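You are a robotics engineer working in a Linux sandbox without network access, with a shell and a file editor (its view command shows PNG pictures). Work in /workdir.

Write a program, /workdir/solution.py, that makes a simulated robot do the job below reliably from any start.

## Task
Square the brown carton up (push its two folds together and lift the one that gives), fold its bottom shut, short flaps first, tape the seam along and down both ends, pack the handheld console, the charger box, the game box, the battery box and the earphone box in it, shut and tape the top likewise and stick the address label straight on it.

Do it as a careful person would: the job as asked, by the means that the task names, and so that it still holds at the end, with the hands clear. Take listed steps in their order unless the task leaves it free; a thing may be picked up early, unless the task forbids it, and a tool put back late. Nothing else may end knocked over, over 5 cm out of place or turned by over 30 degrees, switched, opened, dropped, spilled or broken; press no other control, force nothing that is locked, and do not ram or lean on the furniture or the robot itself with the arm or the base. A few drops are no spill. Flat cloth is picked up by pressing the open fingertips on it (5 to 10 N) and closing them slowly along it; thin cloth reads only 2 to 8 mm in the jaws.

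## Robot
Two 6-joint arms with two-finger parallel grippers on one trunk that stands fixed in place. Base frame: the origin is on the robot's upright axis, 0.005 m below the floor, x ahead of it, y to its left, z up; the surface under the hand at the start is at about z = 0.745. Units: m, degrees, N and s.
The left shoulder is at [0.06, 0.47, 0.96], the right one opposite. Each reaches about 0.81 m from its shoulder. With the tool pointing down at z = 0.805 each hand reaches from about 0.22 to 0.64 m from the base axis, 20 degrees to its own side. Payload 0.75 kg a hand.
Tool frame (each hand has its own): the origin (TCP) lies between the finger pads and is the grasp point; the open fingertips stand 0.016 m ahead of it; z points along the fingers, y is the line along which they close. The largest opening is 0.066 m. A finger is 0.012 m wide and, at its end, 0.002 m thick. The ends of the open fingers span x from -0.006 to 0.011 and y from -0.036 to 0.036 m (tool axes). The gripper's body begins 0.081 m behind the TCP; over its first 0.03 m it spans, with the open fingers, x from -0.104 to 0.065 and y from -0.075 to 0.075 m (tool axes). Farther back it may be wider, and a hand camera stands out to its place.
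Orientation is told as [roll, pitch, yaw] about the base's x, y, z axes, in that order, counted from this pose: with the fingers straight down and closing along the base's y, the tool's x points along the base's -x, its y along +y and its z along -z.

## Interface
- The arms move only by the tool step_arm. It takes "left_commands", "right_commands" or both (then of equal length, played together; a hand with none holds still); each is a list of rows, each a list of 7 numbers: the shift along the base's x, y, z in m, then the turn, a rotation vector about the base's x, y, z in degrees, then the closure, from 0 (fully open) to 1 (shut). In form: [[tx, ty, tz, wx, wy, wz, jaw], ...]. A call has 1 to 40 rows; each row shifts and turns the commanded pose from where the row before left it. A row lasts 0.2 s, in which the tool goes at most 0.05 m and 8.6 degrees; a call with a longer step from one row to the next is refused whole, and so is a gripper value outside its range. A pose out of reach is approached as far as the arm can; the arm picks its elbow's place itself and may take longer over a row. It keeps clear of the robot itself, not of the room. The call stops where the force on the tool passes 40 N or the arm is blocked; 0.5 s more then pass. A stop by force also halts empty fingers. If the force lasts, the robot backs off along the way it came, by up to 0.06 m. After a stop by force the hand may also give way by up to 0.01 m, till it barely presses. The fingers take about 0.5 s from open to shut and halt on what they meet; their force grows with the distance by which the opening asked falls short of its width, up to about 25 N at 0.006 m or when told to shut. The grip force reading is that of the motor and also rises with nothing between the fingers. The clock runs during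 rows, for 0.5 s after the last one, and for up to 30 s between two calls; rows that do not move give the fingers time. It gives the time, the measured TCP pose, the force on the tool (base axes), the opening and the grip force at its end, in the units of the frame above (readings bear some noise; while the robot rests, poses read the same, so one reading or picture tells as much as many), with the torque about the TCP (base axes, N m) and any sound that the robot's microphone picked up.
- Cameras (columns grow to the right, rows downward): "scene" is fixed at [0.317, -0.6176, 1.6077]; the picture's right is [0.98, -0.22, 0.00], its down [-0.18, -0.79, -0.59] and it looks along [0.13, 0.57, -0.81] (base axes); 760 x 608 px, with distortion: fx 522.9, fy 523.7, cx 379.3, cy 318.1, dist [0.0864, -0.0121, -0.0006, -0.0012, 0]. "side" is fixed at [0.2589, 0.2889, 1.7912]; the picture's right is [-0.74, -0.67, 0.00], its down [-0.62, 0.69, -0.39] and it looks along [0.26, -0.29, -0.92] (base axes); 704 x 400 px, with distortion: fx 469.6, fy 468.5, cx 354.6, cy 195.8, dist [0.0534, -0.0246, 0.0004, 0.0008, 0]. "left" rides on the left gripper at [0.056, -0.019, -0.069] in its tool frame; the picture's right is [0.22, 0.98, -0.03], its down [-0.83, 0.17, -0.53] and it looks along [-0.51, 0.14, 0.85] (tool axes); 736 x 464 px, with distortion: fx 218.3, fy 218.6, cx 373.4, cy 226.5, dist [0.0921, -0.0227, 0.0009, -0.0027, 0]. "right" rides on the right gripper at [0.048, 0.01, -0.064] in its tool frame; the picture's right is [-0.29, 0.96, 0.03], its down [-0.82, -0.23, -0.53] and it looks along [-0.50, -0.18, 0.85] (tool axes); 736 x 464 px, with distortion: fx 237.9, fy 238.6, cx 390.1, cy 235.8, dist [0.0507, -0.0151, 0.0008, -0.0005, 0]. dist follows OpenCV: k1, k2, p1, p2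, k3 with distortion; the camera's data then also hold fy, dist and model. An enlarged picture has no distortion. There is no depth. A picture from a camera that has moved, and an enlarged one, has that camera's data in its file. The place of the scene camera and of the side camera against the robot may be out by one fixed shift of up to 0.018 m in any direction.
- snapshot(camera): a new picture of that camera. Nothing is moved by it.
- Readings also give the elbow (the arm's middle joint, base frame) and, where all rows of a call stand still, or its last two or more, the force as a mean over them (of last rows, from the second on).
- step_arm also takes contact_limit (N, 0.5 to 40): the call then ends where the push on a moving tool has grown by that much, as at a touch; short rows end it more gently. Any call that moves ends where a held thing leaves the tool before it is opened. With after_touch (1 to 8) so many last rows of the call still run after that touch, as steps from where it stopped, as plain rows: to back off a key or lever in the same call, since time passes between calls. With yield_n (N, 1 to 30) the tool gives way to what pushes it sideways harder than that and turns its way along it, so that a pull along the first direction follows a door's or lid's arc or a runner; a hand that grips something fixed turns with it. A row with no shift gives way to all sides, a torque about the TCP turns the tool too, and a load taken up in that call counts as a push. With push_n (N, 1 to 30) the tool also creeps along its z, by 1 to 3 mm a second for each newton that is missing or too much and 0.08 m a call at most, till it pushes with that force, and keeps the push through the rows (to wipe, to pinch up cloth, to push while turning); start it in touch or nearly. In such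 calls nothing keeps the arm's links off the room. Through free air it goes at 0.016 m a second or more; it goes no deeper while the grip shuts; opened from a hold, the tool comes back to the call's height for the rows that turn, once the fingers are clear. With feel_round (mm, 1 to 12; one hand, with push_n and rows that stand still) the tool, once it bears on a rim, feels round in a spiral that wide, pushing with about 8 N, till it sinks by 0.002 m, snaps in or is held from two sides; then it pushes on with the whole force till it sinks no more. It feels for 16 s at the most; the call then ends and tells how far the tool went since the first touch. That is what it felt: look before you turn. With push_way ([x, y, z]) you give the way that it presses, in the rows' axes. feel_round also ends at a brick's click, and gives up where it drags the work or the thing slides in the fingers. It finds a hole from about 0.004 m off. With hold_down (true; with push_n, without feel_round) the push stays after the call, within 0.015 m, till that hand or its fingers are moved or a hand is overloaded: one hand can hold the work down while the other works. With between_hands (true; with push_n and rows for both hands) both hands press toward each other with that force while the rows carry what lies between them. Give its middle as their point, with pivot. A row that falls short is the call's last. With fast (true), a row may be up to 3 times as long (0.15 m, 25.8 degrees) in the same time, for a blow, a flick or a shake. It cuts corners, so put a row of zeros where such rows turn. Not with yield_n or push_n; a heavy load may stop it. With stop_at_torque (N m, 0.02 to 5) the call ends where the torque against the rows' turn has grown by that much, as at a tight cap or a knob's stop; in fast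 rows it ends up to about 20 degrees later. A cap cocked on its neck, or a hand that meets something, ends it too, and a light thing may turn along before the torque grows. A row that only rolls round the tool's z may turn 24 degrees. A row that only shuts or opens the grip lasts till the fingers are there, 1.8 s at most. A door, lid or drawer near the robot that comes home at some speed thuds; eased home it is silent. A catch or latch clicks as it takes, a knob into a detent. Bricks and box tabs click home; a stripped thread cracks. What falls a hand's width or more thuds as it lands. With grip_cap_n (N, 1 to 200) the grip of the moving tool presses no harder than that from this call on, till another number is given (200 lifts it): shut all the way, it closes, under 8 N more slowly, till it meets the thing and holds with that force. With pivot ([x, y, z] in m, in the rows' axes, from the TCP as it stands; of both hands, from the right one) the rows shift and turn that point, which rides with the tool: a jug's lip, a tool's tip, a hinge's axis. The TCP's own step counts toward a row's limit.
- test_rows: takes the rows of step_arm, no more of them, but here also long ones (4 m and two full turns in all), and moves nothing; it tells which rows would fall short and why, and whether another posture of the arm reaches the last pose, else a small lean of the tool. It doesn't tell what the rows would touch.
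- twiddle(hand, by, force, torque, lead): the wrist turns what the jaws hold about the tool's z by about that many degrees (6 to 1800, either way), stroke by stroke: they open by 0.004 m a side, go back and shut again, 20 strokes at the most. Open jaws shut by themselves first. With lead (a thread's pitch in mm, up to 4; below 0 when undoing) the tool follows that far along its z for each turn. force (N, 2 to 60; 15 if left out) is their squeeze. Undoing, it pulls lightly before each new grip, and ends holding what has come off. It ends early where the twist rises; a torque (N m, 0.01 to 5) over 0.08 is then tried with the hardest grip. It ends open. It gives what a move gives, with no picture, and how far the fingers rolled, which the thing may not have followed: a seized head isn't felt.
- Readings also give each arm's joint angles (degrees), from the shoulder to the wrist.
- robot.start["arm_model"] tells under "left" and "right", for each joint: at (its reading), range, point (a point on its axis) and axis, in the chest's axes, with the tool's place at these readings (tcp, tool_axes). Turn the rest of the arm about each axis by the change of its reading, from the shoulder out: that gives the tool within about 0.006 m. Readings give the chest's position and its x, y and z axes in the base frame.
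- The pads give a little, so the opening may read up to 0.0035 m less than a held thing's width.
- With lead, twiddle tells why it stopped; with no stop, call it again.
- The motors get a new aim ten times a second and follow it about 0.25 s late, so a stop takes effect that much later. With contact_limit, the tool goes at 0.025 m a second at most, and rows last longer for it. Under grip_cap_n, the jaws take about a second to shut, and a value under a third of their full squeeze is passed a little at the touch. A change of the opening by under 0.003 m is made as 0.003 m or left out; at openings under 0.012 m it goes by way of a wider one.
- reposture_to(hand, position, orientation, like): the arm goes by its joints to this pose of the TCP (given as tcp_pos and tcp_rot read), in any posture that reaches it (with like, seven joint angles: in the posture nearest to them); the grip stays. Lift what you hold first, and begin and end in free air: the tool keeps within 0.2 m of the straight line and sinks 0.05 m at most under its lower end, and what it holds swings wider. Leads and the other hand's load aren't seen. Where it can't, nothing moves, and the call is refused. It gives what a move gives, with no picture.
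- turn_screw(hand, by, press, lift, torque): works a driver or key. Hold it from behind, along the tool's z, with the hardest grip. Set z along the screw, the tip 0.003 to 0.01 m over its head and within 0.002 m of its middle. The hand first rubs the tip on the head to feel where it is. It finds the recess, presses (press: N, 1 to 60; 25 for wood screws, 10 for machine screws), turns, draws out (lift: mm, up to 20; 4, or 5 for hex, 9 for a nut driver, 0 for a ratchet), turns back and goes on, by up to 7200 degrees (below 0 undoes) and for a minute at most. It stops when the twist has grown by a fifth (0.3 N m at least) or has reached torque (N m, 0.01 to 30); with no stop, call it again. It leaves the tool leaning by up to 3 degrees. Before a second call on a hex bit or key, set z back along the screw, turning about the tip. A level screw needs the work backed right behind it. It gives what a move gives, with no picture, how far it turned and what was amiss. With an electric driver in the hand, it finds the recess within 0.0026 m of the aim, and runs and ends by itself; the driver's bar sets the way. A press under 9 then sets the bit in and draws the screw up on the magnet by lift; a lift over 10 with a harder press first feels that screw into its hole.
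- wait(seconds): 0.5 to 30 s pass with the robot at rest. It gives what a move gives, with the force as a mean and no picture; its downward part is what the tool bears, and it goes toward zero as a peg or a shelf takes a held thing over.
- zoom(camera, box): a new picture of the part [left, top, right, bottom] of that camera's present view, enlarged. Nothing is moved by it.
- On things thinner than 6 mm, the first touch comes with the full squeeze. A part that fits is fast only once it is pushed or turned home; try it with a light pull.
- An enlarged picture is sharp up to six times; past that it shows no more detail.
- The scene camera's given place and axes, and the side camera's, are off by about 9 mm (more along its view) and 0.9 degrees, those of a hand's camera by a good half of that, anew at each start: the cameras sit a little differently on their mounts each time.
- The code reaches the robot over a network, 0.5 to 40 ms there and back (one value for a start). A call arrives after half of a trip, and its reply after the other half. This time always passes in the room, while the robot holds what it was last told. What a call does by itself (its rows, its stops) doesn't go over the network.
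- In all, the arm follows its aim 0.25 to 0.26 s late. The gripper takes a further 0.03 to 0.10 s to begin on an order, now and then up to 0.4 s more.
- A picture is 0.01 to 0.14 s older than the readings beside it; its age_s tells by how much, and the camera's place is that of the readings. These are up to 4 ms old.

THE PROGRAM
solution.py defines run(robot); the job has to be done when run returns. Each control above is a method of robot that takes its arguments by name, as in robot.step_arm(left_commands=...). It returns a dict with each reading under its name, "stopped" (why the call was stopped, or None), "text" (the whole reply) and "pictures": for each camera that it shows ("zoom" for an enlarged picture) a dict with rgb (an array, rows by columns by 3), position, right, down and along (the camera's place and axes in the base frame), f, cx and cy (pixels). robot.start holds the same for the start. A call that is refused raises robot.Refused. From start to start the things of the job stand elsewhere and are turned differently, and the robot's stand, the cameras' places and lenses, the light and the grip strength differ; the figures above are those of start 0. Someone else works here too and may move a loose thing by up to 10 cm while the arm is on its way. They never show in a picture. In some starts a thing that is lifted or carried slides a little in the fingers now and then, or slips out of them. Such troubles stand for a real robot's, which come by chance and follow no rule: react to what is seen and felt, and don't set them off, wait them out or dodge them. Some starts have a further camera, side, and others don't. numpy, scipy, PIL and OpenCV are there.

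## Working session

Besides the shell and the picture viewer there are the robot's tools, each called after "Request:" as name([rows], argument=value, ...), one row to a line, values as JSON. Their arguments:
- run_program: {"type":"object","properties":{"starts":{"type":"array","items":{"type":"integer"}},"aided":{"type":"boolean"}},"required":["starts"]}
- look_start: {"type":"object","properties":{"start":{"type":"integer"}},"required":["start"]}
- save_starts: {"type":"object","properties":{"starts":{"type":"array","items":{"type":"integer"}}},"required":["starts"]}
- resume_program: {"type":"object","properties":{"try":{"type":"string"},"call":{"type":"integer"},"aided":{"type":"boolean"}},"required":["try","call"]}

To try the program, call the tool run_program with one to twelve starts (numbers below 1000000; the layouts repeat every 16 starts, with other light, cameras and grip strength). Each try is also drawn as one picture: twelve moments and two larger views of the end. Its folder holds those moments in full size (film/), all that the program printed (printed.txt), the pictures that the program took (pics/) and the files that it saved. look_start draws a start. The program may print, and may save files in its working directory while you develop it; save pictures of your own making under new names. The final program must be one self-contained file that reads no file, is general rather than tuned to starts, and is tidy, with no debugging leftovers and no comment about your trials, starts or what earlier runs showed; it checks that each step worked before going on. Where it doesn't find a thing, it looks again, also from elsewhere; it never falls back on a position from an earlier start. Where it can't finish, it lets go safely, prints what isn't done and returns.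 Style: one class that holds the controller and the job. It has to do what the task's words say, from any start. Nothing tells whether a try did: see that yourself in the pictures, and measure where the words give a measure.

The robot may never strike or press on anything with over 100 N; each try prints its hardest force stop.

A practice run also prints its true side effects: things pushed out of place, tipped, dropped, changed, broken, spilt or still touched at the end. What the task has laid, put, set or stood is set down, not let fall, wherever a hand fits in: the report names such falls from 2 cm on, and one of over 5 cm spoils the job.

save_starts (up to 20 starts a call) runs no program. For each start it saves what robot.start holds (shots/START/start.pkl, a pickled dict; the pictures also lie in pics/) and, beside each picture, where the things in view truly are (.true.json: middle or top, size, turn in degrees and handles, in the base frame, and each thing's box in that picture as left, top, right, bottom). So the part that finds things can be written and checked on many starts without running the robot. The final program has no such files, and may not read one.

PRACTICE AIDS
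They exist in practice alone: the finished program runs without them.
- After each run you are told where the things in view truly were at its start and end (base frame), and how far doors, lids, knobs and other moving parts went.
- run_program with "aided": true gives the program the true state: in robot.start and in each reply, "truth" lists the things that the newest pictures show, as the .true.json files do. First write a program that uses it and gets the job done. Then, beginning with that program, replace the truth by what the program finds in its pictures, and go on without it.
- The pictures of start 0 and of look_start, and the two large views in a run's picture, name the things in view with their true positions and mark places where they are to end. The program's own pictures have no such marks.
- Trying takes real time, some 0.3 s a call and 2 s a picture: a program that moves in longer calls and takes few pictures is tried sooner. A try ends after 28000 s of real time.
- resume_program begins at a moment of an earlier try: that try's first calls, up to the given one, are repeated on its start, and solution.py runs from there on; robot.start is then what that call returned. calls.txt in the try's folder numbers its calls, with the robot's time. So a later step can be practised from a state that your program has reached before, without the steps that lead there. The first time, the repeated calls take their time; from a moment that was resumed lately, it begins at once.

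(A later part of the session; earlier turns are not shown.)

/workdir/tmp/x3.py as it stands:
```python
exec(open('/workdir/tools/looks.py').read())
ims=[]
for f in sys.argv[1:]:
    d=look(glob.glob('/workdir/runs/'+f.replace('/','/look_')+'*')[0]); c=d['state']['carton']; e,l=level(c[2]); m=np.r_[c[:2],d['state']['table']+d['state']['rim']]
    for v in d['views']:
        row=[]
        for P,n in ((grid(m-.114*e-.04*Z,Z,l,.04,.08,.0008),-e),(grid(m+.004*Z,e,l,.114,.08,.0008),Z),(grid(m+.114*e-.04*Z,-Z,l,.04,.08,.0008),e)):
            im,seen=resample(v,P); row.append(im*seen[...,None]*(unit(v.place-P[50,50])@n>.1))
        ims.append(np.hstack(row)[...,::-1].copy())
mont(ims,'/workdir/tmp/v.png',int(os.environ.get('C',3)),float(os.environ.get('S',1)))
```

```bash
cd /workdir && cat src/b_core.py
```

```text
class Job:
    """The controller of both arms, their eyes, and the steps of the job."""

    def __init__(self, robot):
        self.robot = robot
        self.now = robot.start
        self.sounds = []
        self.first = {camera: (camera, picture, self.reading(camera) if camera in HANDS else None)
                      for camera, picture in robot.start["pictures"].items()}
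        self.fixed = [camera for camera in self.first if camera not in HANDS]
        self.offset = {hand: np.zeros(6) for hand in HANDS}  # true minus read joint angles
        self.mount = {camera: np.zeros(6) for camera in (*HANDS, *self.fixed)}  # true minus given seat (mm, degrees)
        self.jaw = {hand: 0.0 for hand in HANDS}
        self.load = {hand: 0.0 for hand in HANDS}
        self.squeeze = 200
        self.goal, self.command, self.push, self.way = {}, {}, {}, {}
        for hand in HANDS:
            self.take_over(hand)
        self.table, self.wall, self.boards, self.items, self.packed = None, None, [], {}, {}
        self.carton, self.upright, self.rim, self.taped = None, False, TALL, {TALL: False, LOW: False}
        self.held, self.gun_shift, self.label_miss = None, np.zeros(3), None
        # The middles of the parts of the table that are searched first.
        self.sleeve, self.gun, self.label = np.array([[0.45, 0.12, -92, 2], [0.45, -0.27, 0, 0.78], [0.38, -0.39, 0, 0.825]])

    # ------------------------------------------------------------------ arms

    def call(self, control, **arguments):
        reply = getattr(self.robot, control)(**arguments)
        if "left_tcp_pos" in reply:
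            self.now = reply
        for line in reply["text"].splitlines():
            if line.startswith("heard:"):
                self.sounds += line[6:].replace(",", " ").split()
        return reply

    def reading(self, hand):
        """The hand's place and axes as the motors tell them."""
        axes = Rotation.from_euler("xyz", self.now[hand + "_tcp_rot"], degrees=True).as_matrix() @ DOWN
        return self.now[hand + "_tcp_pos"] + TIP * axes[:, 2], axes

    def joints(self, hand):
        return inverse(hand, *self.reading(hand)) + self.offset[hand]

    def pose(self, hand):
        return forward(hand, self.joints(hand))

    def width(self, hand):
        return self.now[hand + "_width"]

    def force(self, hand):
        """The force on the hand, without its load and the joints' friction."""
        arm = self.pose(hand)
        friction = DRAG + [0, 0.085 * abs(own_weight(arm)[1]), 0, 0, 0, 0]
        phantom = np.linalg.lstsq(jacobian(arm), self.way[hand] * friction, rcond=None)[0][:3]
        return self.now[hand + "_wrist_force"] + phantom + self.load[hand] * Z

    def lead(self, hand, q):
        """The TCP command under which the arm stands at q, given its load, push and way of motion."""
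        arm = forward(hand, q)
        torque, weight = jacobian(arm)[:, :3] @ (self.push[hand] + self.load[hand] * Z), own_weight(arm)
        stiction = STICTION + [0, 0.07 * abs(weight[1] - torque[1]), 0, 0, 0, 0]
        arm = forward(hand, q - self.offset[hand] - SAG * weight + stiction * self.way[hand] + GIVE * torque)
        return arm.place - TIP * arm.axes[:, 2], arm.axes

    def take_over(self, hand):
        """Starts afresh from where the arm has come to rest under its weight."""
        self.goal[hand] = self.joints(hand)
        self.push[hand] = np.zeros(3)
        self.way[hand] = np.clip(SAG * own_weight(self.pose(hand)) / STICTION, -1, 1)
        self.command[hand] = self.lead(hand, self.goal[hand])

    def trim(self, hand, share=0.6):
        """Corrects the book-kept command by where the arm stands in free air."""
        (place, axes), (seen_place, seen_axes) = self.command[hand], self.lead(hand, self.joints(hand))
        self.command[hand] = place + share * (seen_place - place), turn(share * turn_of(seen_axes @ axes.T)) @ axes

    def play(self, paths):
        """Runs lists of (joint angles, jaw, push), one for each hand that moves, side by side."""
        for hand, path in paths.items():
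            postures = np.array([self.goal[hand]] + [step[0] for step in path])
            if min(map(leeway, postures)) < min(0, leeway(postures[0]) - 1) or np.abs(np.diff(postures, axis=0)).max() > 40:
                raise RuntimeError(f"the {hand} hand cannot get to {forward(hand, postures[-1]).place.round(2)}")
        rows = {hand: [] for hand in paths}
        for i in range(max(map(len, paths.values()))):
            steps = {}
            for hand, path in paths.items():
                q, self.jaw[hand], self.push[hand] = path[min(i, len(path) - 1)]
                self.way[hand] = np.clip(self.way[hand] + (q - self.goal[hand]) / 0.08, -1, 1)
                self.goal[hand] = q
                (old_place, old_axes), (place, axes) = self.command[hand], self.lead(hand, q)
                steps[hand], self.command[hand] = np.r_[place - old_place, turn_of(axes @ old_axes.T)], (place, axes)
            parts = 1 + int(max(max(np.linalg.norm(s[:3]) / 0.0499, np.linalg.norm(s[3:]) / 8.55) for s in steps.values()))
            for hand in paths:
                rows[hand] += [[*(steps[hand] / parts).tolist(), float(self.jaw[hand])]] * parts
        for i in range(0, max(map(len, rows.values())), 40):
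            reply = self.call("step_arm", grip_cap_n=self.squeeze, **{hand + "_commands": rows[hand][i:i + 40] for hand in rows})
            stopped = reply["stopped"] or "".join(line for line in reply["text"].splitlines() if "out of reach" in line)
            if stopped:
                for hand in HANDS if "force" in stopped else paths:
                    self.take_over(hand)
                raise RuntimeError(f"the arms were stopped: {stopped}")

    def path(self, hand, aims, shares, wristwise=False):
        """Postures along straight lines through the aims; shares tells for each leg how far along it each one lies."""
        q, jaw, push, path = self.goal[hand], self.jaw[hand], self.push[hand], []
        for aim, leg in zip(aims, shares):
            start = forward(hand, q)
            place, axes = (old if new is None else new for old, new in zip(start[:2], aim))
            end, end_push = inverse(hand, place, axes), push if aim.push is None else aim.push * np.ones(3)
            jaw, swing = jaw if aim.jaw is None else aim.jaw, turn_of(axes @ start.axes.T)
            for share in leg:
                at = start.place + share * (place - start.place)
                between = q + share * (end - q) if wristwise else inverse(hand, at, turn(share * swing) @ start.axes)
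                for _ in range(5 * wristwise):
                    arm = forward(hand, between)
                    slope = jacobian(arm)[:3, :3]
                    between[:3] += np.degrees(np.linalg.solve(slope @ slope.T + 1e-4 * np.eye(3), slope @ (at - arm.place)))
                    between[2] = max(between[2], min(q[2], end[2], 50))
                path.append((between, jaw, push + share * (end_push - push)))
            q, push = end, end_push
        return path

    def move(self, left=None, right=None, speed=0.1, spin=30, wristwise=False):
        """Takes the hands through their aims, leg by leg together, at so many m and degrees a second at most.

        Wristwise, the wrist's joints turn evenly; otherwise the tool does."""
        aims = {hand: aim if isinstance(aim, list) else [aim] for hand, aim in zip(HANDS, (left, right)) if aim is not None}
        seconds = np.zeros(max(map(len, aims.values())))
        for hand in aims:
            ends = [(self.goal[hand], None, self.push[hand])] + self.path(hand, aims[hand], [[1]] * len(seconds))
            for i, ((q, _, push), (end, _, end_push)) in enumerate(zip(ends, ends[1:])):
                a, b = forward(hand, q), forward(hand, end)
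                swing = max(np.linalg.norm(turn_of(b.axes @ a.axes.T)), np.abs(end - q).max() * (1 if wristwise else 0.6))
                seconds[i] = max(seconds[i], np.linalg.norm(b.place - a.place) / speed, swing / spin, np.linalg.norm(end_push - push) / 20)
        shares = [np.linspace(0, 1, 2 + int(time / 0.201))[1:] for time in seconds]
        self.play({hand: self.path(hand, aims[hand], shares, wristwise) for hand in aims})

    def fly(self, left=None, right=None, speed=0.2, spin=38):
        """A move through free air, which ends at rest and corrects the command by what is read there."""
        aims = {hand: (aim if isinstance(aim, list) else [aim]) + [Aim()] for hand, aim in zip(HANDS, (left, right)) if aim is not None}
        self.move(**aims, speed=speed, spin=spin, wristwise=True)
        for hand in aims:
            self.trim(hand)

    def together(self, pairs, **pace):
        """Takes both hands through a list of (left aim, right aim)."""
        self.move(*map(list, zip(*pairs)), **pace)

    def shifted(self, hand, by, jaw=None):
        """The aim that lies so far from the present one, without any push."""
        return Aim(forward(hand, self.goal[hand]).place + by, None, jaw, 0)

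    def grip(self, hand, jaw, seconds=0.8):
        self.move(**{hand: [Aim(jaw=jaw)] * round(seconds / 0.2)})

    def clasp(self, hand, what, width, slack, squeeze=200):
        """Shuts the hand on a thing that should be about so wide."""
        self.squeeze = squeeze
        self.grip(hand, 1, 1.2)
        if abs(self.width(hand) - width) > slack:
            raise RuntimeError(f"the {hand} hand has missed {what}")
        self.load[hand] = 1

    def release(self, hand):
        self.load[hand], self.squeeze = 0, 200
        self.grip(hand, max(0.0, 1 - (self.width(hand) + 0.011) / 0.066))

    def withdraw(self):
        """Sets down what each hand holds and lifts it clear of the work, as far as it can get."""
        for hand in HANDS:
            with suppress(RuntimeError):
                while self.load[hand] and self.width(hand) > 0.001 and self.force(hand)[2] < 6 and self.pose(hand).place[2] > self.table + 0.012:
                    self.move(**{hand: self.shifted(hand, -0.008 * Z)})
            with suppress(RuntimeError):
                self.release(hand)
            for _ in range(4):
                place = self.pose(hand).place
                with suppress(RuntimeError):
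                    if place[2] < 1:
                        self.fly(**{hand: Aim(place + 0.065 * Z + 0.01 * unit(SHOULDER[hand] + 0.3 * X - place), push=0)}, speed=0.1)

    # ------------------------------------------------------------------ cameras

    def shoot(self, camera, at=None, half=None):
        """A picture with the pose read beside it; a fixed camera's may be enlarged round a place."""
        if at is None:
            picture = self.call("snapshot", camera=camera)["pictures"][camera]
        else:
            whole = self.view(*self.first[camera])
            size = np.array(whole.rgb.shape[1::-1])
            reach = np.minimum(whole.focal[0] * half / np.linalg.norm(at - whole.place) * size / size[1], size / 2)
            middle = np.clip(project(whole, at), reach, size - reach)
            picture = self.call("zoom", camera=camera, box=[int(edge) for edge in (*(middle - reach), *(middle + reach))])["pictures"]["zoom"]
        return camera, picture, self.reading(camera) if camera in HANDS else None

    def view(self, camera, picture, reading):
        """The picture with the camera's true place and axes."""
        place = np.array(picture["position"])
        axes = Rotation.from_matrix(np.column_stack([picture["right"], picture["down"], picture["along"]])).as_matrix()
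        shift, twist = self.mount[camera][:3] / 1000, turn(self.mount[camera][3:])
        if reading is None:
            place, axes = place + shift, twist @ axes
        else:
            arm = forward(camera, inverse(camera, *reading) + self.offset[camera])
            place, axes = arm.place + arm.axes @ ((place - reading[0]) @ reading[1] + shift), arm.axes @ twist @ reading[1].T @ axes
        return View(camera, place, axes, (float(picture["f"]), float(picture.get("fy", picture["f"]))),
                    (float(picture["cx"]), float(picture["cy"])), [float(k) for k in picture.get("dist", [0] * 4)], picture["rgb"])

    def adjust(self, shots):
        """Finds the joints' offsets and the cameras' seats under which all pictures show the same room.

        Returns for each camera how many of its sightings agree."""
        views = [self.view(*shot) for shot in shots]
        seen_from, which, rough = sightings(views)
        places, axes = (np.array(column) for column in list(zip(*views))[1:3])
        rays = np.einsum("ni,nij->nj", unit(rough - places[seen_from]), axes[seen_from])
        noise = np.array([max(0.5 / view.focal[0], 0.0006) for view in views])[seen_from]
        guess = np.column_stack([np.bincount(which, column) for column in rough.T]) / np.bincount(which)[:, None]
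        points = guess.copy()
        unknowns = [(hand, self.offset[hand], i, spread) for hand in HANDS for i, spread in enumerate(PLAY)]
        unknowns += [(camera, seat, i, spread * (1 if camera in HANDS else 2)) for camera, seat in self.mount.items()
                     for i, spread in enumerate((5, 5, 5, 0.4, 0.4, 0.4))]
        prior = np.array([spread ** -2.0 for *_, spread in unknowns])
        for step in range(25):
            views = [self.view(*shot) for shot in shots]
            places, axes = (np.array(column) for column in list(zip(*views))[1:3])
            if step % 8 == 0:
                effect = np.zeros((len(views), 6, len(unknowns)))
                for k, (camera, values, i, _) in enumerate(unknowns):
                    values[i] += 0.01
                    for v in (v for v, view in enumerate(views) if view.camera == camera):
                        moved = self.view(*shots[v])
                        effect[v, :, k] = np.r_[moved.place - places[v], np.radians(turn_of(moved.axes @ axes[v].T))] / 0.01
                    values[i] -= 0.01
            seen = np.einsum("nij,nj->ni", axes[seen_from], rays)
            reach = points[which] - places[seen_from]
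            miss = unit(reach) - seen
            error, tolerance = np.linalg.norm(miss, axis=1) / noise, max(1.2, 40 * 0.75 ** step)
            weight = (1 / (1 + (error / tolerance) ** 2) / noise / tolerance)[:, None, None]
            by_point = weight * (np.eye(3) - seen[:, :, None] * seen[:, None]) / np.linalg.norm(reach, axis=1)[:, None, None]
            by_view = np.concatenate([-by_point, weight * np.cross(np.eye(3), seen[:, None])], 2)
            a = np.column_stack([(by_view @ effect[seen_from]).reshape(-1, len(unknowns)), (weight[:, 0] * miss).ravel()])
            b = sparse.bsr_matrix((by_point, which, np.arange(len(which) + 1)))
            firmness = np.tile(100.0 * np.eye(3), (len(points), 1, 1))
            np.add.at(firmness, which, by_point @ by_point)
            coupling = b.T @ a
            coupling[:, -1] += 100 * (points - guess).ravel()
            follow = np.linalg.solve(firmness, coupling.reshape(len(points), 3, -1)).reshape(coupling.shape)
            normal = a.T @ a - coupling.T @ follow
            now = np.array([values[i] for _, values, i, _ in unknowns])
            change = -np.linalg.solve(normal[:-1, :-1] + np.diag(prior), normal[:-1, -1] + prior * now)
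            points -= (follow @ np.r_[change, 1]).reshape(-1, 3)
            for (_, values, i, _), by in zip(unknowns, change):
                values[i] += by
        return {camera: int(sum(views[v].camera == camera for v in seen_from[error < 2])) for camera in self.mount}
```

```bash
cd /workdir && C=2 python3 tmp/x3.py 095_start10/023 095_start14/021 095_start15/022 095_start0/028 095_start3/024 && grep -n "def tape_contrast" -A32 src/a2_sight.py
```

```text
199:def tape_contrast(view, places, normals, across):
200-    """By how much the colour at places along a strip differs from that on both sides of it; NaN where the view does not show them."""
201-    rgb, seen = resample(view, places[:, None] + np.add.outer([-0.042, 0, 0.042], np.linspace(-0.01, 0.01, 9)).reshape(-1, 1) * across)
202-    bands = np.log(rgb.reshape(len(places), 3, -1, 3).mean(2) + 15)
203-    bands += 1.5 * (bands - bands.mean(2, keepdims=True))
204-    shown = (seen & rgb.any(2) & (rgb[..., 1] < 245)).all(1) & (np.sum(unit(view.place - places) * normals, 1) > 0.15)
205-    return np.where(shown, np.linalg.norm(bands[:, ::2] - bands[:, 1:2], axis=2).min(1), np.nan)
```

View /workdir/tmp/v.png

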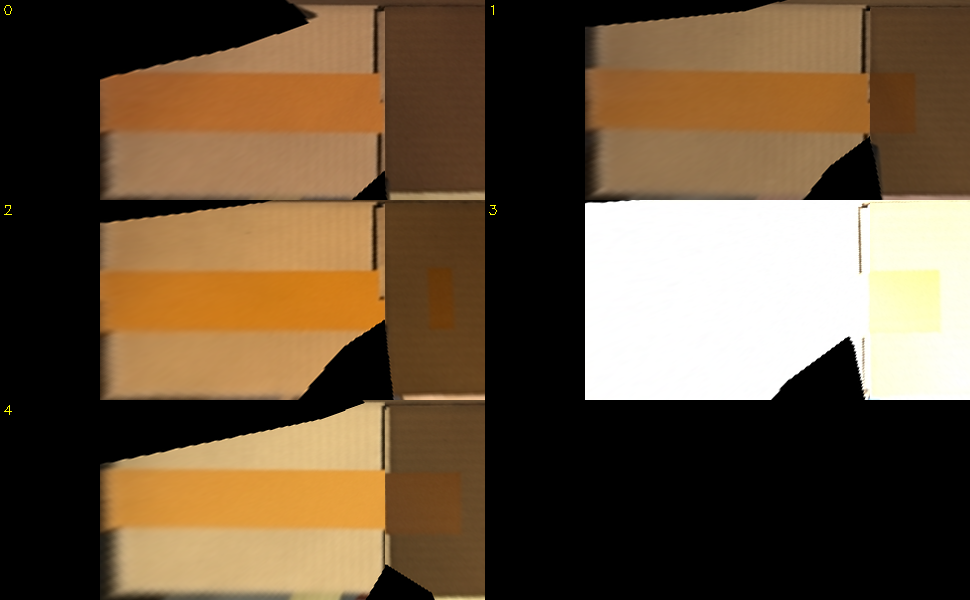

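```bash
cd /workdir && for s in 10 14 15 3; do echo == $s; awk '/^== tape1|^tape1|STAGE tape1/{f=1} f{print; n++} n>48{exit}' runs/095_start$s/log.txt | cut -c1-230; done | head -150; grep -n 'tape1' runs/095_start10/log.txt
```

```text
== 10
== tape1 call 151 t 247 cpu 29
   152 r [339, -304, 1013] err [-1, -1, 0] F [1, 1, 0] w66.0/0 q3 101 backB=52 frontB=52 leftB=88 leftW=88 rightB=88 rightW=88 C[346, -107, 863] -37/90
  gun [467, -252, 15, 772] err [1, 1, 1, -2] [0.45] #17
   156 r [432, -281, 850] err [1, 1, 2] F [1, 1, 0] w36.1/0 q3 104 frontB=52 frontT=1 rightB=88 rightW=88 C[346, -107, 863] -37/90
  gun [466, -252, 15, 774] err [0, 1, 1, 0] [0.41] #18
   160 r [431, -281, 829] err [1, 0, 1] F [0, 0, 0] w36.1/0 q3 105 frontB=52 frontT=1 rightB=88 rightW=88 C[346, -107, 863] -37/90
   161 r [436, -274, 761] err [0, 4, 2] F [0, 3, 2] w27.3/0 q3 108 frontB=52 frontT=1 rightB=88 rightW=88 C[346, -107, 863] -37/90
   162 r [437, -275, 761] err [2, 2, 2] F [-2, 0, 3] w21.8/20 q3 108 frontB=52 frontT=1 rightB=88 rightW=88 C[346, -107, 863] -37/90
  clasp the tape gun [21.7, 21.8]
   163 r [435, -277, 763] err [-1, 1, -3] F [2, 1, -3] w21.8/19 q3 108 frontB=52 frontT=1 rightB=88 rightW=88 C[346, -107, 863] -37/90
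   164 r [430, -271, 764] err [-1, 0, -2] F [0, 1, -3] w22.0/19 q3 107 frontB=52 frontT=1 rightB=88 rightW=88 C[346, -107, 863] -37/90
   165 r [431, -270, 761] err [0, 1, 2] F [-2, -1, 8] w21.8/19 q3 107 frontB=52 frontT=1 rightB=88 rightW=88 C[346, -107, 863] -37/90
   166 r [431, -270, 761] err [0, 1, 2] F [2, 1, -4] w27.7/0 q3 107 frontB=52 frontT=1 rightB=88 rightW=88 C[346, -107, 863] -37/90
   167 r [424, -274, 926] err [-1, -1, -2] F [0, -1, -1] w32.8/0 q3 95 frontB=52 frontT=1 rightB=88 rightW=88 C[346, -107, 863] -37/90
   168 r [397, -275, 839] err [-1, 0, -1] F [0, 1, -1] w36.7/0 q3 125 frontB=52 frontT=1 rightB=88 rightW=88 C[346, -107, 863] -37/90
  gun [464, -250, 4, 773] err [0, 1, 0, -1] [0.45] #19
   172 r [397, -274, 821] err [-1, 1, 0] F [0, 1, -2] w36.7/0 q3 127 frontB=52 frontT=1 rightB=88 rightW=88 C[346, -107, 863] -37/90
   173 r [430, -270, 758] err [0, -1, 0] F [0, -1, -1] w27.7/0 q3 125 frontB=52 frontT=1 rightB=88 rightW=88 C[346, -107, 863] -37/90
   174 r [430, -270, 758] err [0, -1, 0] F [-1, 0, 3] w21.8/20 q3 125 frontB=52 frontT=1 rightB=88 rightW=88 C[346, -107, 863] -37/90
  clasp the tape gun [21.7, 21.8]
   175 r [526, -253, 901] err [-1, -1, -3] F [2, 1, -2] w21.8/19 q3 100 backB=52 frontB=52 rightB=88 rightW=88 C[346, -107, 863] -37/90
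   176 r [527, -253, 1002] err [0, -2, -2] F [2, 0, -1] w21.8/20 q3 91 roller [343, -80, -49] slip [0, 2, 1] box [394, -46, -37, -2, 88, 88, 53, 53]
   177 r [577, -170, 1109] err [0, -2, 1] F [-1, 0, 0] w21.8/19 q3 79 roller [150, 3, 33] slip [0, 2, 0] box [394, -46, -37, -2, 88, 88, 53, 53]
   178 l [460, 20, 1067] err [0, 0, 0] F [1, -2, 0] w66.0/0 q3 78 roller [152, 2, 32] slip [0, 2, 0] box [394, -46, -37, -2, 88, 88, 53, 53]
  held ([0, 1, -2], [-0.2, 1.7, 0.7]) true-seen ([-1, -1, 2], [0.0, -0.1, -0.3]) [0.39]
   183 l [356, -16, 997] err [1, 0, 1] F [0, -1, 0] w66.0/0 q3 79 r [631, -212, 963] err [0, 0, 0] F [1, 0, 2] w21.8/20 q3 70 roller [142, -5, -50] slip [0, 0, 0] box [394, -46, -37, -2, 88, 88, 53, 53]
   184 l [354, -16, 919] err [-1, 1, 2] F [2, -4, 14] w64.7/0 q3 88 roller [142, -5, -49] slip [0, 0, -1] box [395, -45, -37, -2, 90, 90, 90, 90]
   185 l [354, -15, 919] err [-1, 1, 2] F [-5, 4, 11] w64.7/0 q3 88 r [618, -201, 962] err [-1, 2, 1] F [3, -3, 0] w22.9/20 q3 73 roller [125, -2, -53] slip [0, 1, 4] box [395, -45, -37, -2, 90, 90, 90, 90]
   186 r [618, -199, 1014] err [-2, 3, -2] F [4, -2, -2] w23.1/20 q3 69 roller [125, -5, -4] slip [0, 0, 6] box [395, -45, -37, -2, 90, 90, 90, 90]
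   187 l [354, -16, 919] err [-1, 1, 2] F [2, -5, 14] w64.7/0 q3 88 r [483, -96, 1116] err [1, 0, 0] F [2, 1, 1] w21.8/19 q3 93 roller [88, -1, 24] slip [0, 0, 0] box [395, -45, -37, -2, 90, 90, 90, 90]
   188 r [476, -94, 1109] err [-1, -1, 3] F [0, -1, 7] w21.8/20 q3 95 roller [89, -2, 17] slip [0, 0, 0] box [395, -45, -37, -2, 90, 90, 90, 90]
   189 r [490, -103, 1108] err [-3, 2, 2] F [0, 2, 9] w22.0/20 q3 94 roller [99, -3, 17] slip [0, 0, -1] box [395, -45, -37, -2, 90, 90, 90, 90]
   190 r [477, -92, 1108] err [1, 0, 2] F [2, 1, 11] w22.0/20 q3 95 roller [82, -4, 17] slip [0, -1, -2] box [395, -45, -37, -2, 90, 90, 90, 90]
   191 r [445, -70, 1108] err [2, -3, 2] F [0, -1, 9] w21.8/19 q3 96 roller [50, -7, 17] slip [0, -1, -1] box [395, -45, -37, -2, 90, 90, 90, 90]
   192 l [354, -15, 945] err [-1, 1, -1] F [1, -1, -1] w66.0/0 q3 85 roller [49, -7, 17] slip [0, -1, -1] box [395, -45, -37, -2, 90, 90, 90, 90]
   193 l [393, 26, 947] err [-1, 0, 0] F [0, -1, -1] w40.0/0 q3 76 roller [48, -5, 17] slip [0, -1, -1] box [395, -45, -37, -2, 90, 90, 90, 90]
   194 l [394, 28, 914] err [0, 2, -2] F [3, -2, 13] w40.0/0 q3 79 roller [48, -5, 17] slip [0, -1, -1] box [394, -46, -37, -2, 90, 90, 90, 90]
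   195 r [302, 41, 1105] err [3, -3, 2] F [0, 1, 8] w21.8/20 q3 90 roller [-88, -5, 16] slip [0, -1, 0] box [394, -46, -37, -2, 90, 90, 90, 90]
   196 r [196, 121, 1019] err [-1, -1, 0] F [-2, -1, 0] w21.8/20 q3 76 roller [-139, -3, -30] slip [0, -1, 0] box [394, -46, -37, -2, 90, 90, 90, 90]
   197 l [393, 27, 915] err [0, 2, -2] F [6, -3, 13] w40.0/0 q3 79 r [205, 117, 1015] err [3, -2, 2] F [-4, 2, 1] w24.2/20 q3 76 roller [-129, -5, -35] slip [0, -2, -10] box [394, -46, -37, -2, 90, 90, 90, 90]
   198 r [207, 116, 1029] err [5, -3, -4] F [-2, 2, -2] w24.6/20 q3 75 roller [-128, -9, -23] slip [0, -3, -11] box [394, -46, -37, -2, 90, 90, 90, 90]
   199 r [208, 116, 1014] err [6, -2, 1] F [-4, 2, 1] w24.6/20 q3 76 roller [-129, -9, -39] slip [1, -3, -11] box [394, -46, -37, -2, 90, 90, 90, 90]
   200 r [207, 116, 987] err [5, -2, 3] F [-4, 2, 2] w24.6/20 q3 78 roller [-130, -8, -66] slip [1, -3, -12] box [394, -46, -37, -2, 90, 90, 90, 90]
   201 r [250, 83, 1030] err [3, -1, 5] F [-2, 3, 1] w24.9/20 q3 90 roller [-147, -8, -59] slip [1, -4, -12] box [394, -46, -37, -2, 90, 90, 90, 90]
   202 l [393, 28, 915] err [0, 2, -2] F [5, -4, 15] w40.0/0 q3 79 r [227, 99, 1027] err [-2, 1, 0] F [0, -1, -1] w24.6/19 q3 86 roller [-189, -8, -65] slip [1, -3, -11] box [394, -46, -37, -2, 90, 90, 90, 90]
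   203 r [254, 78, 1136] err [-1, 0, -3] F [0, 1, 0] w23.8/20 q3 78 roller [-183, -4, 41] slip [0, -1, -8] box [394, -46, -37, -2, 90, 90, 90, 90]
   204 l [393, 56, 985] err [-1, 0, -2] F [3, -2, 0] w40.0/0 q3 78 roller [-179, -4, 41] slip [0, -1, -8] box [392, -38, -36, -2, 90, 90, 90, 90]
   205 r [525, -252, 921] err [-2, 0, -3] F [1, 1, 0] w22.0/20 q3 99 roller [337, -87, -142] slip [-1, 6, -2] box [392, -38, -36, -2, 90, 90, 90, 90]
   206 r [431, -269, 763] err [1, 1, 0] F [-1, -1, -2] w21.8/19 q3 126 backB=90 backW=91 frontB=90 leftB=90 leftW=88 C[346, -99, 863] -36/90
== 14
== tape1 call 144 t 235 cpu 28
   145 r [321, -300, 1008] err [0, 1, 1] F [0, -1, -1] w65.9/0 q3 100 backB=52 frontB=52 leftB=87 leftW=89 rightB=87 rightW=89 C[344, -105, 862] -38/90
  gun [423, -260, -11, 773] err [2, 0, 0, 1] [0.37] #16
   149 r [353, -266, 840] err [1, 0, 0] F [0, 1, -2] w35.9/0 q3 126 frontB=52 frontT=1 rightB=87 rightW=89 C[344, -105, 862] -38/90
  gun [423, -260, -11, 773] err [2, 0, 0, 1] [0.49] #17
   153 r [353, -266, 820] err [1, 0, -1] F [0, 0, -1] w35.9/0 q3 126 frontB=52 frontT=1 rightB=87 rightW=89 C[344, -105, 862] -38/90
   154 r [384, -269, 760] err [-1, 1, 2] F [0, 0, -1] w27.9/0 q3 129 frontB=52 frontT=1 rightB=87 rightW=89 C[344, -105, 862] -38/90
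   155 r [384, -269, 760] err [0, 0, 1] F [-1, 0, 4] w21.9/21 q3 129 frontB=52 frontT=1 rightB=87 rightW=89 C[344, -105, 862] -38/90
  clasp the tape gun [21.7, 21.9]
   156 r [466, -303, 905] err [-2, -1, -1] F [1, 0, 0] w21.9/20 q3 115 frontB=52 frontT=1 rightB=87 rightW=89 C[344, -105, 862] -38/90
   157 r [467, -302, 1006] err [-1, -1, 0] F [0, -1, -2] w21.9/20 q3 106 roller [327, -154, -49] slip [0, 1, -1] box [392, -45, -38, -1, 88, 88, 53, 53]
   158 r [575, -169, 1109] err [-1, 0, 1] F [-2, -1, 0] w21.9/21 q3 79 roller [147, 3, 31] slip [0, 1, -1] box [392, -45, -38, -1, 88, 88, 53, 53]
   159 l [451, 25, 1062] err [-1, 0, -1] F [0, 0, 0] w65.9/0 q3 81 roller [147, 3, 31] slip [0, 1, -1] box [392, -45, -38, -1, 88, 88, 53, 53]
  held ([1, 0, 0], [0.3, 0.7, -0.8]) true-seen ([1, -1, 1], [-0.1, 0.3, 0.2]) [0.37]
   164 l [356, -12, 998] err [1, 0, 2] F [0, 0, 0] w65.9/0 q3 80 r [631, -211, 963] err [0, 0, 0] F [-1, -1, 0] w21.9/20 q3 72 roller [136, 2, -57] slip [0, 1, 0] box [392, -45, -38, -1, 88, 88, 53, 53]
   165 l [355, -13, 919] err [0, 0, 2] F [3, -7, 14] w64.8/0 q3 89 roller [136, 2, -56] slip [0, 1, 0] box [392, -44, -38, -1, 90, 90, 90, 90]
   166 l [355, -13, 919] err [0, 0, 2] F [-3, 2, 12] w64.8/0 q3 89 r [618, -200, 963] err [-2, 1, 2] F [3, -5, 0] w23.6/21 q3 75 roller [126, 3, -68] slip [0, 1, 7] box [392, -44, -38, -1, 90, 90, 90, 90]
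   167 r [616, -198, 1018] err [-4, 3, 1] F [4, -2, 0] w23.8/21 q3 71 roller [126, -4, -16] slip [0, -1, 9] box [392, -44, -38, -1, 90, 90, 90, 90]
   168 l [355, -13, 919] err [0, 0, 2] F [2, -5, 16] w65.0/0 q3 89 r [482, -94, 1121] err [0, 0, 4] F [2, 3, 0] w21.9/21 q3 93 roller [93, 1, 20] slip [0, 0, 1] box [392, -44, -38, -1, 90, 90, 90, 90]
   169 r [474, -91, 1117] err [-2, -1, 10] F [0, 1, 10] w21.9/21 q3 95 roller [92, 1, 16] slip [0, 0, 1] box [392, -44, -38, -1, 90, 90, 90, 90]
   170 r [489, -102, 1116] err [-3, 1, 8] F [2, 2, 10] w22.2/20 q3 94 roller [93, 0, 16] slip [0, -1, -3] box [392, -44, -38, -1, 90, 90, 90, 90]
   171 r [478, -91, 1116] err [1, 0, 8] F [3, 4, 15] w22.2/21 q3 95 roller [83, -4, 15] slip [0, -2, -2] box [392, -44, -38, -1, 90, 90, 90, 90]
   172 r [445, -68, 1115] err [1, -4, 8] F [0, -1, 9] w21.9/21 q3 97 roller [52, -3, 16] slip [0, -1, -1] box [392, -44, -38, -1, 90, 90, 90, 90]
   173 l [354, -13, 945] err [-1, 0, -1] F [0, 0, -1] w65.9/0 q3 86 roller [53, -3, 16] slip [0, -1, 0] box [393, -44, -38, -1, 90, 90, 90, 90]
   174 l [393, 30, 945] err [-1, 0, -1] F [2, 0, -1] w40.1/0 q3 77 roller [53, -3, 16] slip [0, -1, 0] box [393, -44, -38, -1, 90, 90, 90, 90]
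   175 l [395, 30, 915] err [0, 0, -1] F [5, -6, 15] w39.7/0 q3 80 roller [52, -4, 16] slip [0, -1, 0] box [393, -44, -38, -1, 90, 90, 90, 90]
   176 r [302, 44, 1108] err [3, -4, 4] F [2, 0, 10] w21.9/20 q3 90 roller [-79, -4, 15] slip [0, -1, 1] box [393, -44, -38, -1, 90, 90, 90, 90]
   177 r [197, 125, 1020] err [-1, -2, 0] F [1, 0, 1] w21.9/20 q3 75 roller [-133, -3, -30] slip [0, 0, 0] box [393, -44, -38, -1, 90, 90, 90, 90]
   178 l [394, 30, 915] err [0, 1, -1] F [9, -7, 14] w39.7/0 q3 80 r [204, 122, 1017] err [2, -2, 3] F [-4, 3, 1] w24.7/20 q3 75 roller [-129, -9, -38] slip [0, -2, -11] box [393, -44, -38, -1, 90, 90, 90, 90]
   179 r [207, 120, 1033] err [5, -4, -1] F [-3, 2, -2] w25.5/21 q3 74 roller [-130, -12, -27] slip [1, -3, -13] box [393, -44, -38, -1, 90, 90, 90, 90]
   180 r [207, 121, 1015] err [5, -2, 2] F [-4, 3, 1] w25.5/21 q3 75 roller [-130, -14, -45] slip [1, -4, -13] box [393, -44, -38, -1, 90, 90, 90, 90]
   181 r [207, 121, 989] err [5, -2, 4] F [-3, 3, 1] w25.5/20 q3 77 roller [-130, -14, -71] slip [1, -4, -14] box [393, -44, -38, -1, 90, 90, 90, 90]
   182 r [250, 87, 1035] err [2, -1, 9] F [-2, 3, 2] w25.6/21 q3 89 roller [-149, -10, -61] slip [1, -4, -13] box [393, -44, -38, -1, 90, 90, 90, 90]
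   183 l [394, 30, 915] err [0, 1, -1] F [3, -2, 12] w39.7/0 q3 80 r [229, 101, 1028] err [-1, 0, 0] F [0, -1, 0] w25.3/20 q3 85 roller [-189, -12, -70] slip [1, -3, -12] box [393, -44, -38, -1, 90, 90, 90, 90]
   184 r [258, 78, 1140] err [0, -1, 1] F [0, 0, -1] w23.9/20 q3 77 roller [-180, -6, 38] slip [0, -1, -8] box [393, -44, -38, -1, 90, 90, 90, 90]
   185 l [395, 59, 986] err [1, 0, 0] F [-1, 0, -1] w40.1/0 q3 78 roller [-176, -9, 38] slip [0, -1, -8] box [392, -36, -37, -1, 90, 90, 90, 90]
   186 r [469, -301, 925] err [2, 0, 0] F [1, 0, 1] w21.9/21 q3 115 roller [326, -153, -147] slip [-1, 7, -1] box [392, -36, -37, -1, 90, 90, 90, 90]
   187 r [384, -269, 763] err [0, 1, 0] F [0, 0, -2] w21.9/21 q3 129 backB=90 backW=91 frontB=90 leftB=90 leftW=89 C[345, -97, 862] -37/90
   188 r [383, -269, 759] err [-2, 0, 0] F [-4, -2, 4] w21.9/21 q3 129 backB=90 backW=91 frontB=90 leftB=90 leftW=89 C[345, -97, 862] -37/90
   189 r [384, -269, 758] err [-1, 1, -1] F [2, 2, -1] w27.7/0 q3 129 backB=90 backW=91 frontB=90 leftB=90 leftW=89 C[345, -97, 862] -37/90
   190 r [350, -265, 919] err [-2, 0, -1] F [-1, 0, -1] w32.9/0 q3 120 backB=90 backW=91 frontB=90 leftB=90 leftW=89 rightB=90 C[345, -97, 862] -37/90
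   191 l [322, 226, 1058] err [1, 0, 1] F [0, 0, 0] w65.9/0 q3 93 r [320, -176, 1044] err [-2, -1, -1] F [0, 0, -1] w65.7/0 q3 79 backB=90 backW=91 frontB=90 leftB=90 leftW=89 rightB=90 rightW=89 C[345, -97, 862] -37/90
  carton [395, -36, -38, 0, 83, 80, 82, 57] err [3, 0, -1, 1, -7, -10, -8, -34] [0.28] #19
   196 l [301, 100, 1021] err [0, 0, -1] F [1, -1, 0] w65.9/0 q3 97 r [478, -180, 967] err [1, 0, 1] F [1, -1, -1] w65.7/0 q3 59 backB=90 frontB=90 leftB=90 leftW=89 rightB=90 rightW=89 C[345, -97, 862] -37/90
  tape False 89abbbccbbbbbbb...bbb 89aabbbbbbccd..770... #21
   199 l [290, 43, 871] err [1, -2, 1] F [1, 0, 0] w0.0/16 q3 108 r [501, -117, 871] err [0, 1, 1] F [2, 0, 0] w0.0/17 q3 58 backB=90 frontB=90 leftB=90 leftW=89 rightB=90 rightW=89 C[345, -97, 862] -37/90
   200 l [285, 33, 871] err [0, -1, 0] F [0, -1, -1] w0.0/17 q3 106 r [499, -135, 872] err [1, -1, 1] F [4, 1, -1] w0.0/16 q3 58 backB=90 frontB=90 leftB=90 leftW=89 rightB=90 rightW=89 C[340, -110, 862] -37/90
   201 l [281, 38, 1001] err [0, 0, 0] F [-1, 0, -2] w0.0/16 q3 93 r [501, -138, 1000] err [-1, -1, 0] F [0, 0, -2] w0.0/16 q3 58 backB=90 backW=91 frontB=90 leftB=90 leftW=89 rightB=90 rightW=89 C[340, -110, 862] -37/90
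   202 l [322, 223, 1060] err [0, 0, 0] F [-1, 0, -2] w65.9/0 q3 94 r [323, -175, 1046] err [0, -1, 0] F [0, 1, 0] w65.9/0 q3 80 backB=90 backW=91 frontB=90 leftB=90 leftW=89 rightB=90 rightW=89 C[340, -110, 862] -37/90
== 15
== tape1 call 151 t 250 cpu 30
   152 r [331, -283, 1010] err [0, 2, 0] F [-1, -1, -1] w66.1/0 q3 101 backB=52 backW=92 frontB=52 leftB=88 leftW=88 rightB=88 rightW=88 C[322, -81, 869] -32/90
  gun [462, -232, 5, 779]  [0.51] #17
   156 r [396, -257, 845] err [1, -1, -2] F [0, 0, -1] w36.0/0 q3 123 frontB=52 frontT=1 rightB=88 rightW=88 C[322, -81, 869] -32/90
  gun [462, -232, 5, 779] err [-1, -5, 0, 0] [0.51] #18
   160 r [397, -257, 827] err [2, -1, 0] F [-1, 0, -1] w36.0/0 q3 124 frontB=52 frontT=1 rightB=88 rightW=88 C[322, -81, 869] -32/90
   161 r [427, -250, 766] err [-1, 1, 1] F [0, -1, -1] w28.1/0 q3 123 backB=52 frontT=1 rightB=88 rightW=88 C[322, -81, 869] -32/90
   162 r [427, -251, 766] err [-1, 1, 1] F [0, 0, 3] w21.8/23 q3 123 backB=52 frontT=1 rightB=88 rightW=88 C[322, -81, 869] -32/90
  clasp the tape gun [21.7, 21.8]
   163 r [525, -232, 912] err [-1, 1, -1] F [1, -1, -2] w21.8/22 q3 99 backB=52 leftB=88 rightB=88 rightW=88 C[322, -81, 869] -32/90
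   164 r [526, -232, 1013] err [1, 0, 0] F [3, 0, 0] w21.8/23 q3 89 roller [353, -86, -53] slip [-1, 6, 0] box [364, -17, -32, -2, 89, 89, 53, 53]
   165 r [559, -125, 1117] err [-2, 2, 2] F [1, 0, 0] w21.8/23 q3 74 roller [146, 23, 31] slip [-1, 6, 0] box [364, -17, -32, -2, 89, 89, 53, 53]
   166 l [452, 13, 1081] err [0, -1, 3] F [0, 1, 0] w66.1/0 q3 82 roller [146, 23, 31] slip [-1, 6, 0] box [364, -17, -32, -2, 89, 89, 53, 53]
  held ([2, 1, -5], [0.1, 6.1, -0.5]) true-seen ([2, -5, -5], [-0.0, 0.2, 0.3]) [0.42]
   171 l [325, 7, 1003] err [0, 1, 0] F [-1, 2, -2] w66.1/0 q3 86 r [619, -164, 972] err [1, 1, 1] F [2, 0, 1] w21.8/22 q3 59 roller [141, 3, -51] slip [0, 0, 0] box [364, -17, -32, -2, 89, 89, 53, 53]
   172 l [325, 7, 925] err [1, 1, 2] F [0, -4, 18] w65.2/0 q3 95 roller [142, 1, -53] slip [0, 0, 1] box [365, -16, -31, -3, 90, 90, 90, 90]
   173 l [325, 7, 925] err [0, 0, 2] F [-6, 5, 15] w65.3/0 q3 95 r [604, -155, 969] err [-2, 2, 0] F [7, -2, 0] w22.7/22 q3 62 roller [126, 0, -59] slip [0, 0, 5] box [365, -16, -31, -3, 90, 90, 90, 90]
   174 r [602, -155, 1024] err [-4, 3, 0] F [5, -2, 0] w23.2/23 q3 56 roller [127, -1, -7] slip [0, 0, 7] box [365, -16, -31, -3, 90, 90, 90, 90]
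   175 l [325, 7, 925] err [0, 1, 2] F [1, 1, 14] w65.3/0 q3 95 r [459, -65, 1126] err [1, -1, 0] F [1, 1, 0] w21.8/23 q3 85 roller [93, 5, 20] slip [0, 2, 1] box [365, -16, -31, -3, 90, 90, 90, 90]
   176 r [450, -61, 1122] err [-2, -1, 7] F [-1, -1, 8] w21.8/22 q3 87 roller [93, 6, 17] slip [0, 2, 1] box [365, -16, -31, -3, 90, 90, 90, 90]
   177 r [467, -69, 1121] err [-3, 2, 6] F [1, 3, 11] w22.0/23 q3 86 roller [99, 4, 16] slip [0, 1, -1] box [365, -16, -31, -3, 90, 90, 90, 90]
   178 r [450, -61, 1121] err [-3, -1, 6] F [-1, 2, 8] w21.8/22 q3 87 roller [86, 1, 16] slip [0, 0, -1] box [365, -16, -31, -3, 90, 90, 90, 90]
   179 r [418, -41, 1121] err [1, -4, 5] F [0, -2, 8] w21.8/22 q3 89 roller [55, -2, 16] slip [0, 0, 0] box [365, -16, -31, -3, 90, 90, 90, 90]
   180 l [325, 5, 952] err [0, -2, -1] F [1, -2, 0] w66.1/0 q3 92 roller [55, -3, 16] slip [0, 0, 0] box [365, -16, -31, -3, 90, 90, 90, 90]
   181 l [360, 52, 953] err [0, 0, -1] F [-1, 1, -1] w40.0/0 q3 91 roller [55, -3, 16] slip [0, 0, 0] box [365, -16, -31, -3, 90, 90, 90, 90]
   182 l [359, 53, 921] err [-1, 1, -2] F [-2, 1, 12] w39.8/0 q3 94 roller [56, -2, 15] slip [0, 0, 1] box [365, -16, -31, -3, 90, 90, 90, 90]
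   183 r [265, 57, 1114] err [3, -3, 2] F [1, 2, 10] w22.0/23 q3 84 roller [-78, 0, 15] slip [0, 0, 2] box [365, -16, -31, -3, 90, 90, 90, 90]
   184 r [153, 129, 1028] err [0, -1, 0] F [-1, 0, -1] w21.8/22 q3 70 roller [-135, 0, -29] slip [0, 0, 0] box [365, -16, -31, -3, 90, 90, 90, 90]
   185 l [359, 53, 921] err [-1, 2, -2] F [5, -3, 15] w40.0/0 q3 94 r [161, 125, 1023] err [3, -1, 2] F [-4, 0, 0] w24.7/22 q3 71 roller [-128, -5, -38] slip [0, -2, -10] box [365, -16, -31, -3, 90, 90, 90, 90]
   186 r [163, 124, 1040] err [5, -2, -1] F [-4, 4, -1] w25.0/22 q3 69 roller [-129, -9, -25] slip [0, -3, -11] box [365, -16, -31, -3, 90, 90, 90, 90]
   187 r [163, 125, 1020] err [5, -2, -1] F [-4, 3, 0] w25.2/23 q3 71 roller [-129, -12, -43] slip [1, -3, -11] box [365, -16, -31, -3, 90, 90, 90, 90]
   188 r [162, 125, 995] err [4, -2, 2] F [-4, 1, 2] w25.4/22 q3 73 roller [-129, -10, -68] slip [1, -3, -11] box [365, -16, -31, -3, 90, 90, 90, 90]
   189 r [209, 94, 1041] err [1, -1, 7] F [-3, 2, 2] w25.4/22 q3 84 roller [-147, -9, -60] slip [1, -4, -12] box [365, -16, -31, -3, 90, 90, 90, 90]
   190 l [359, 53, 921] err [-1, 2, -2] F [2, -1, 13] w40.1/0 q3 94 r [188, 109, 1036] err [0, 1, 0] F [-1, 0, 0] w23.2/22 q3 81 roller [-170, 4, -67] slip [0, 1, -6] box [365, -16, -31, -3, 90, 90, 90, 90]
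   191 r [217, 89, 1147] err [-1, 0, 1] F [0, 2, 1] w22.0/23 q3 70 roller [-157, 10, 39] slip [-1, 3, -1] box [365, -16, -31, -3, 90, 90, 90, 90]
   192 l [361, 82, 994] err [1, 0, 1] F [1, -1, -1] w40.0/0 q3 92 roller [-154, 7, 39] slip [-1, 3, -1] box [364, -8, -31, -2, 90, 90, 90, 90]
   193 r [524, -234, 933] err [1, -1, 0] F [0, 0, 0] w21.8/22 q3 100 roller [361, -100, -146] slip [-1, 7, 0] box [364, -8, -31, -2, 90, 90, 90, 90]
   194 r [426, -252, 770] err [0, 0, -1] F [-1, 0, -1] w21.8/23 q3 127 backB=90 backW=92 frontB=90 leftB=90 leftW=87 C[323, -73, 869] -31/90
   195 r [427, -252, 764] err [-1, -1, -1] F [-2, 0, 3] w21.8/22 q3 123 backB=90 backW=92 frontB=90 leftB=90 leftW=87 C[323, -73, 869] -31/90
   196 r [428, -251, 764] err [0, 0, -1] F [2, 1, -1] w27.7/0 q3 123 backB=90 backW=92 frontB=90 leftB=90 leftW=87 C[323, -73, 869] -31/90
   197 r [394, -255, 926] err [-1, 1, -1] F [1, 1, 0] w32.8/0 q3 117 backB=90 backW=92 frontB=90 leftB=90 leftW=87 rightB=90 C[323, -73, 869] -31/90
   198 l [311, 208, 1059] err [-1, -1, 0] F [2, -2, 1] w66.1/0 q3 92 r [313, -168, 1042] err [0, 0, -1] F [1, 2, 0] w65.9/0 q3 78 backB=90 backW=92 frontB=90 leftB=90 leftW=87 rightB=90 rightW=87 C[323, -73, 869] -31/90
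  carton [367, -12, -31, -1, 83, 85, 46, 50] err [3, -4, 0, 1, -7, -5, -45, -40] [0.29] #20
   203 l [262, 96, 1035] err [0, 0, -2] F [1, -1, -1] w66.1/0 q3 105 r [462, -147, 968] err [1, -2, -1] F [6, 2, 2] w65.9/0 q3 45 backB=90 frontB=90 leftB=90 leftW=87 rightB=90 rightW=87 C[323, -73, 869] -31/90
  tape False cdeffffffffffff...fdd ddffffffffff...00a... #22
   206 l [252, 57, 879] err [0, 0, 2] F [0, 0, -1] w0.0/18 q3 113 r [482, -81, 879] err [0, 1, 2] F [3, 1, 0] w0.0/16 q3 58 backB=90 frontB=90 leftB=90 leftW=87 rightB=90 rightW=87 C[323, -73, 869] -31/90
   207 l [251, 47, 877] err [1, -1, 0] F [0, 1, -1] w0.0/17 q3 112 r [475, -106, 879] err [0, 0, 2] F [8, 3, 0] w0.0/16 q3 58 backB=90 frontB=90 leftB=90 leftW=87 rightB=90 rightW=87 C[316, -88, 869] -34/90
   208 l [245, 50, 1006] err [-2, -1, -1] F [0, -1, -1] w0.0/18 q3 98 r [478, -111, 1009] err [-1, -2, 2] F [4, 3, 1] w0.0/16 q3 58 backB=90 backW=92 frontB=90 leftB=90 leftW=87 rightB=90 rightW=87 C[316, -88, 869] -34/90
   209 l [311, 206, 1063] err [0, 1, -1] F [-1, 0, -1] w66.1/0 q3 93 r [313, -166, 1043] err [0, 0, -2] F [-1, 0, -1] w66.1/0 q3 78 backB=90 backW=92 frontB=90 frontT=1 leftB=90 leftW=87 rightB=90 rightW=87 C[316, -88, 869] -34/90
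67:== tape1 call 151 t 247 cpu 29
```

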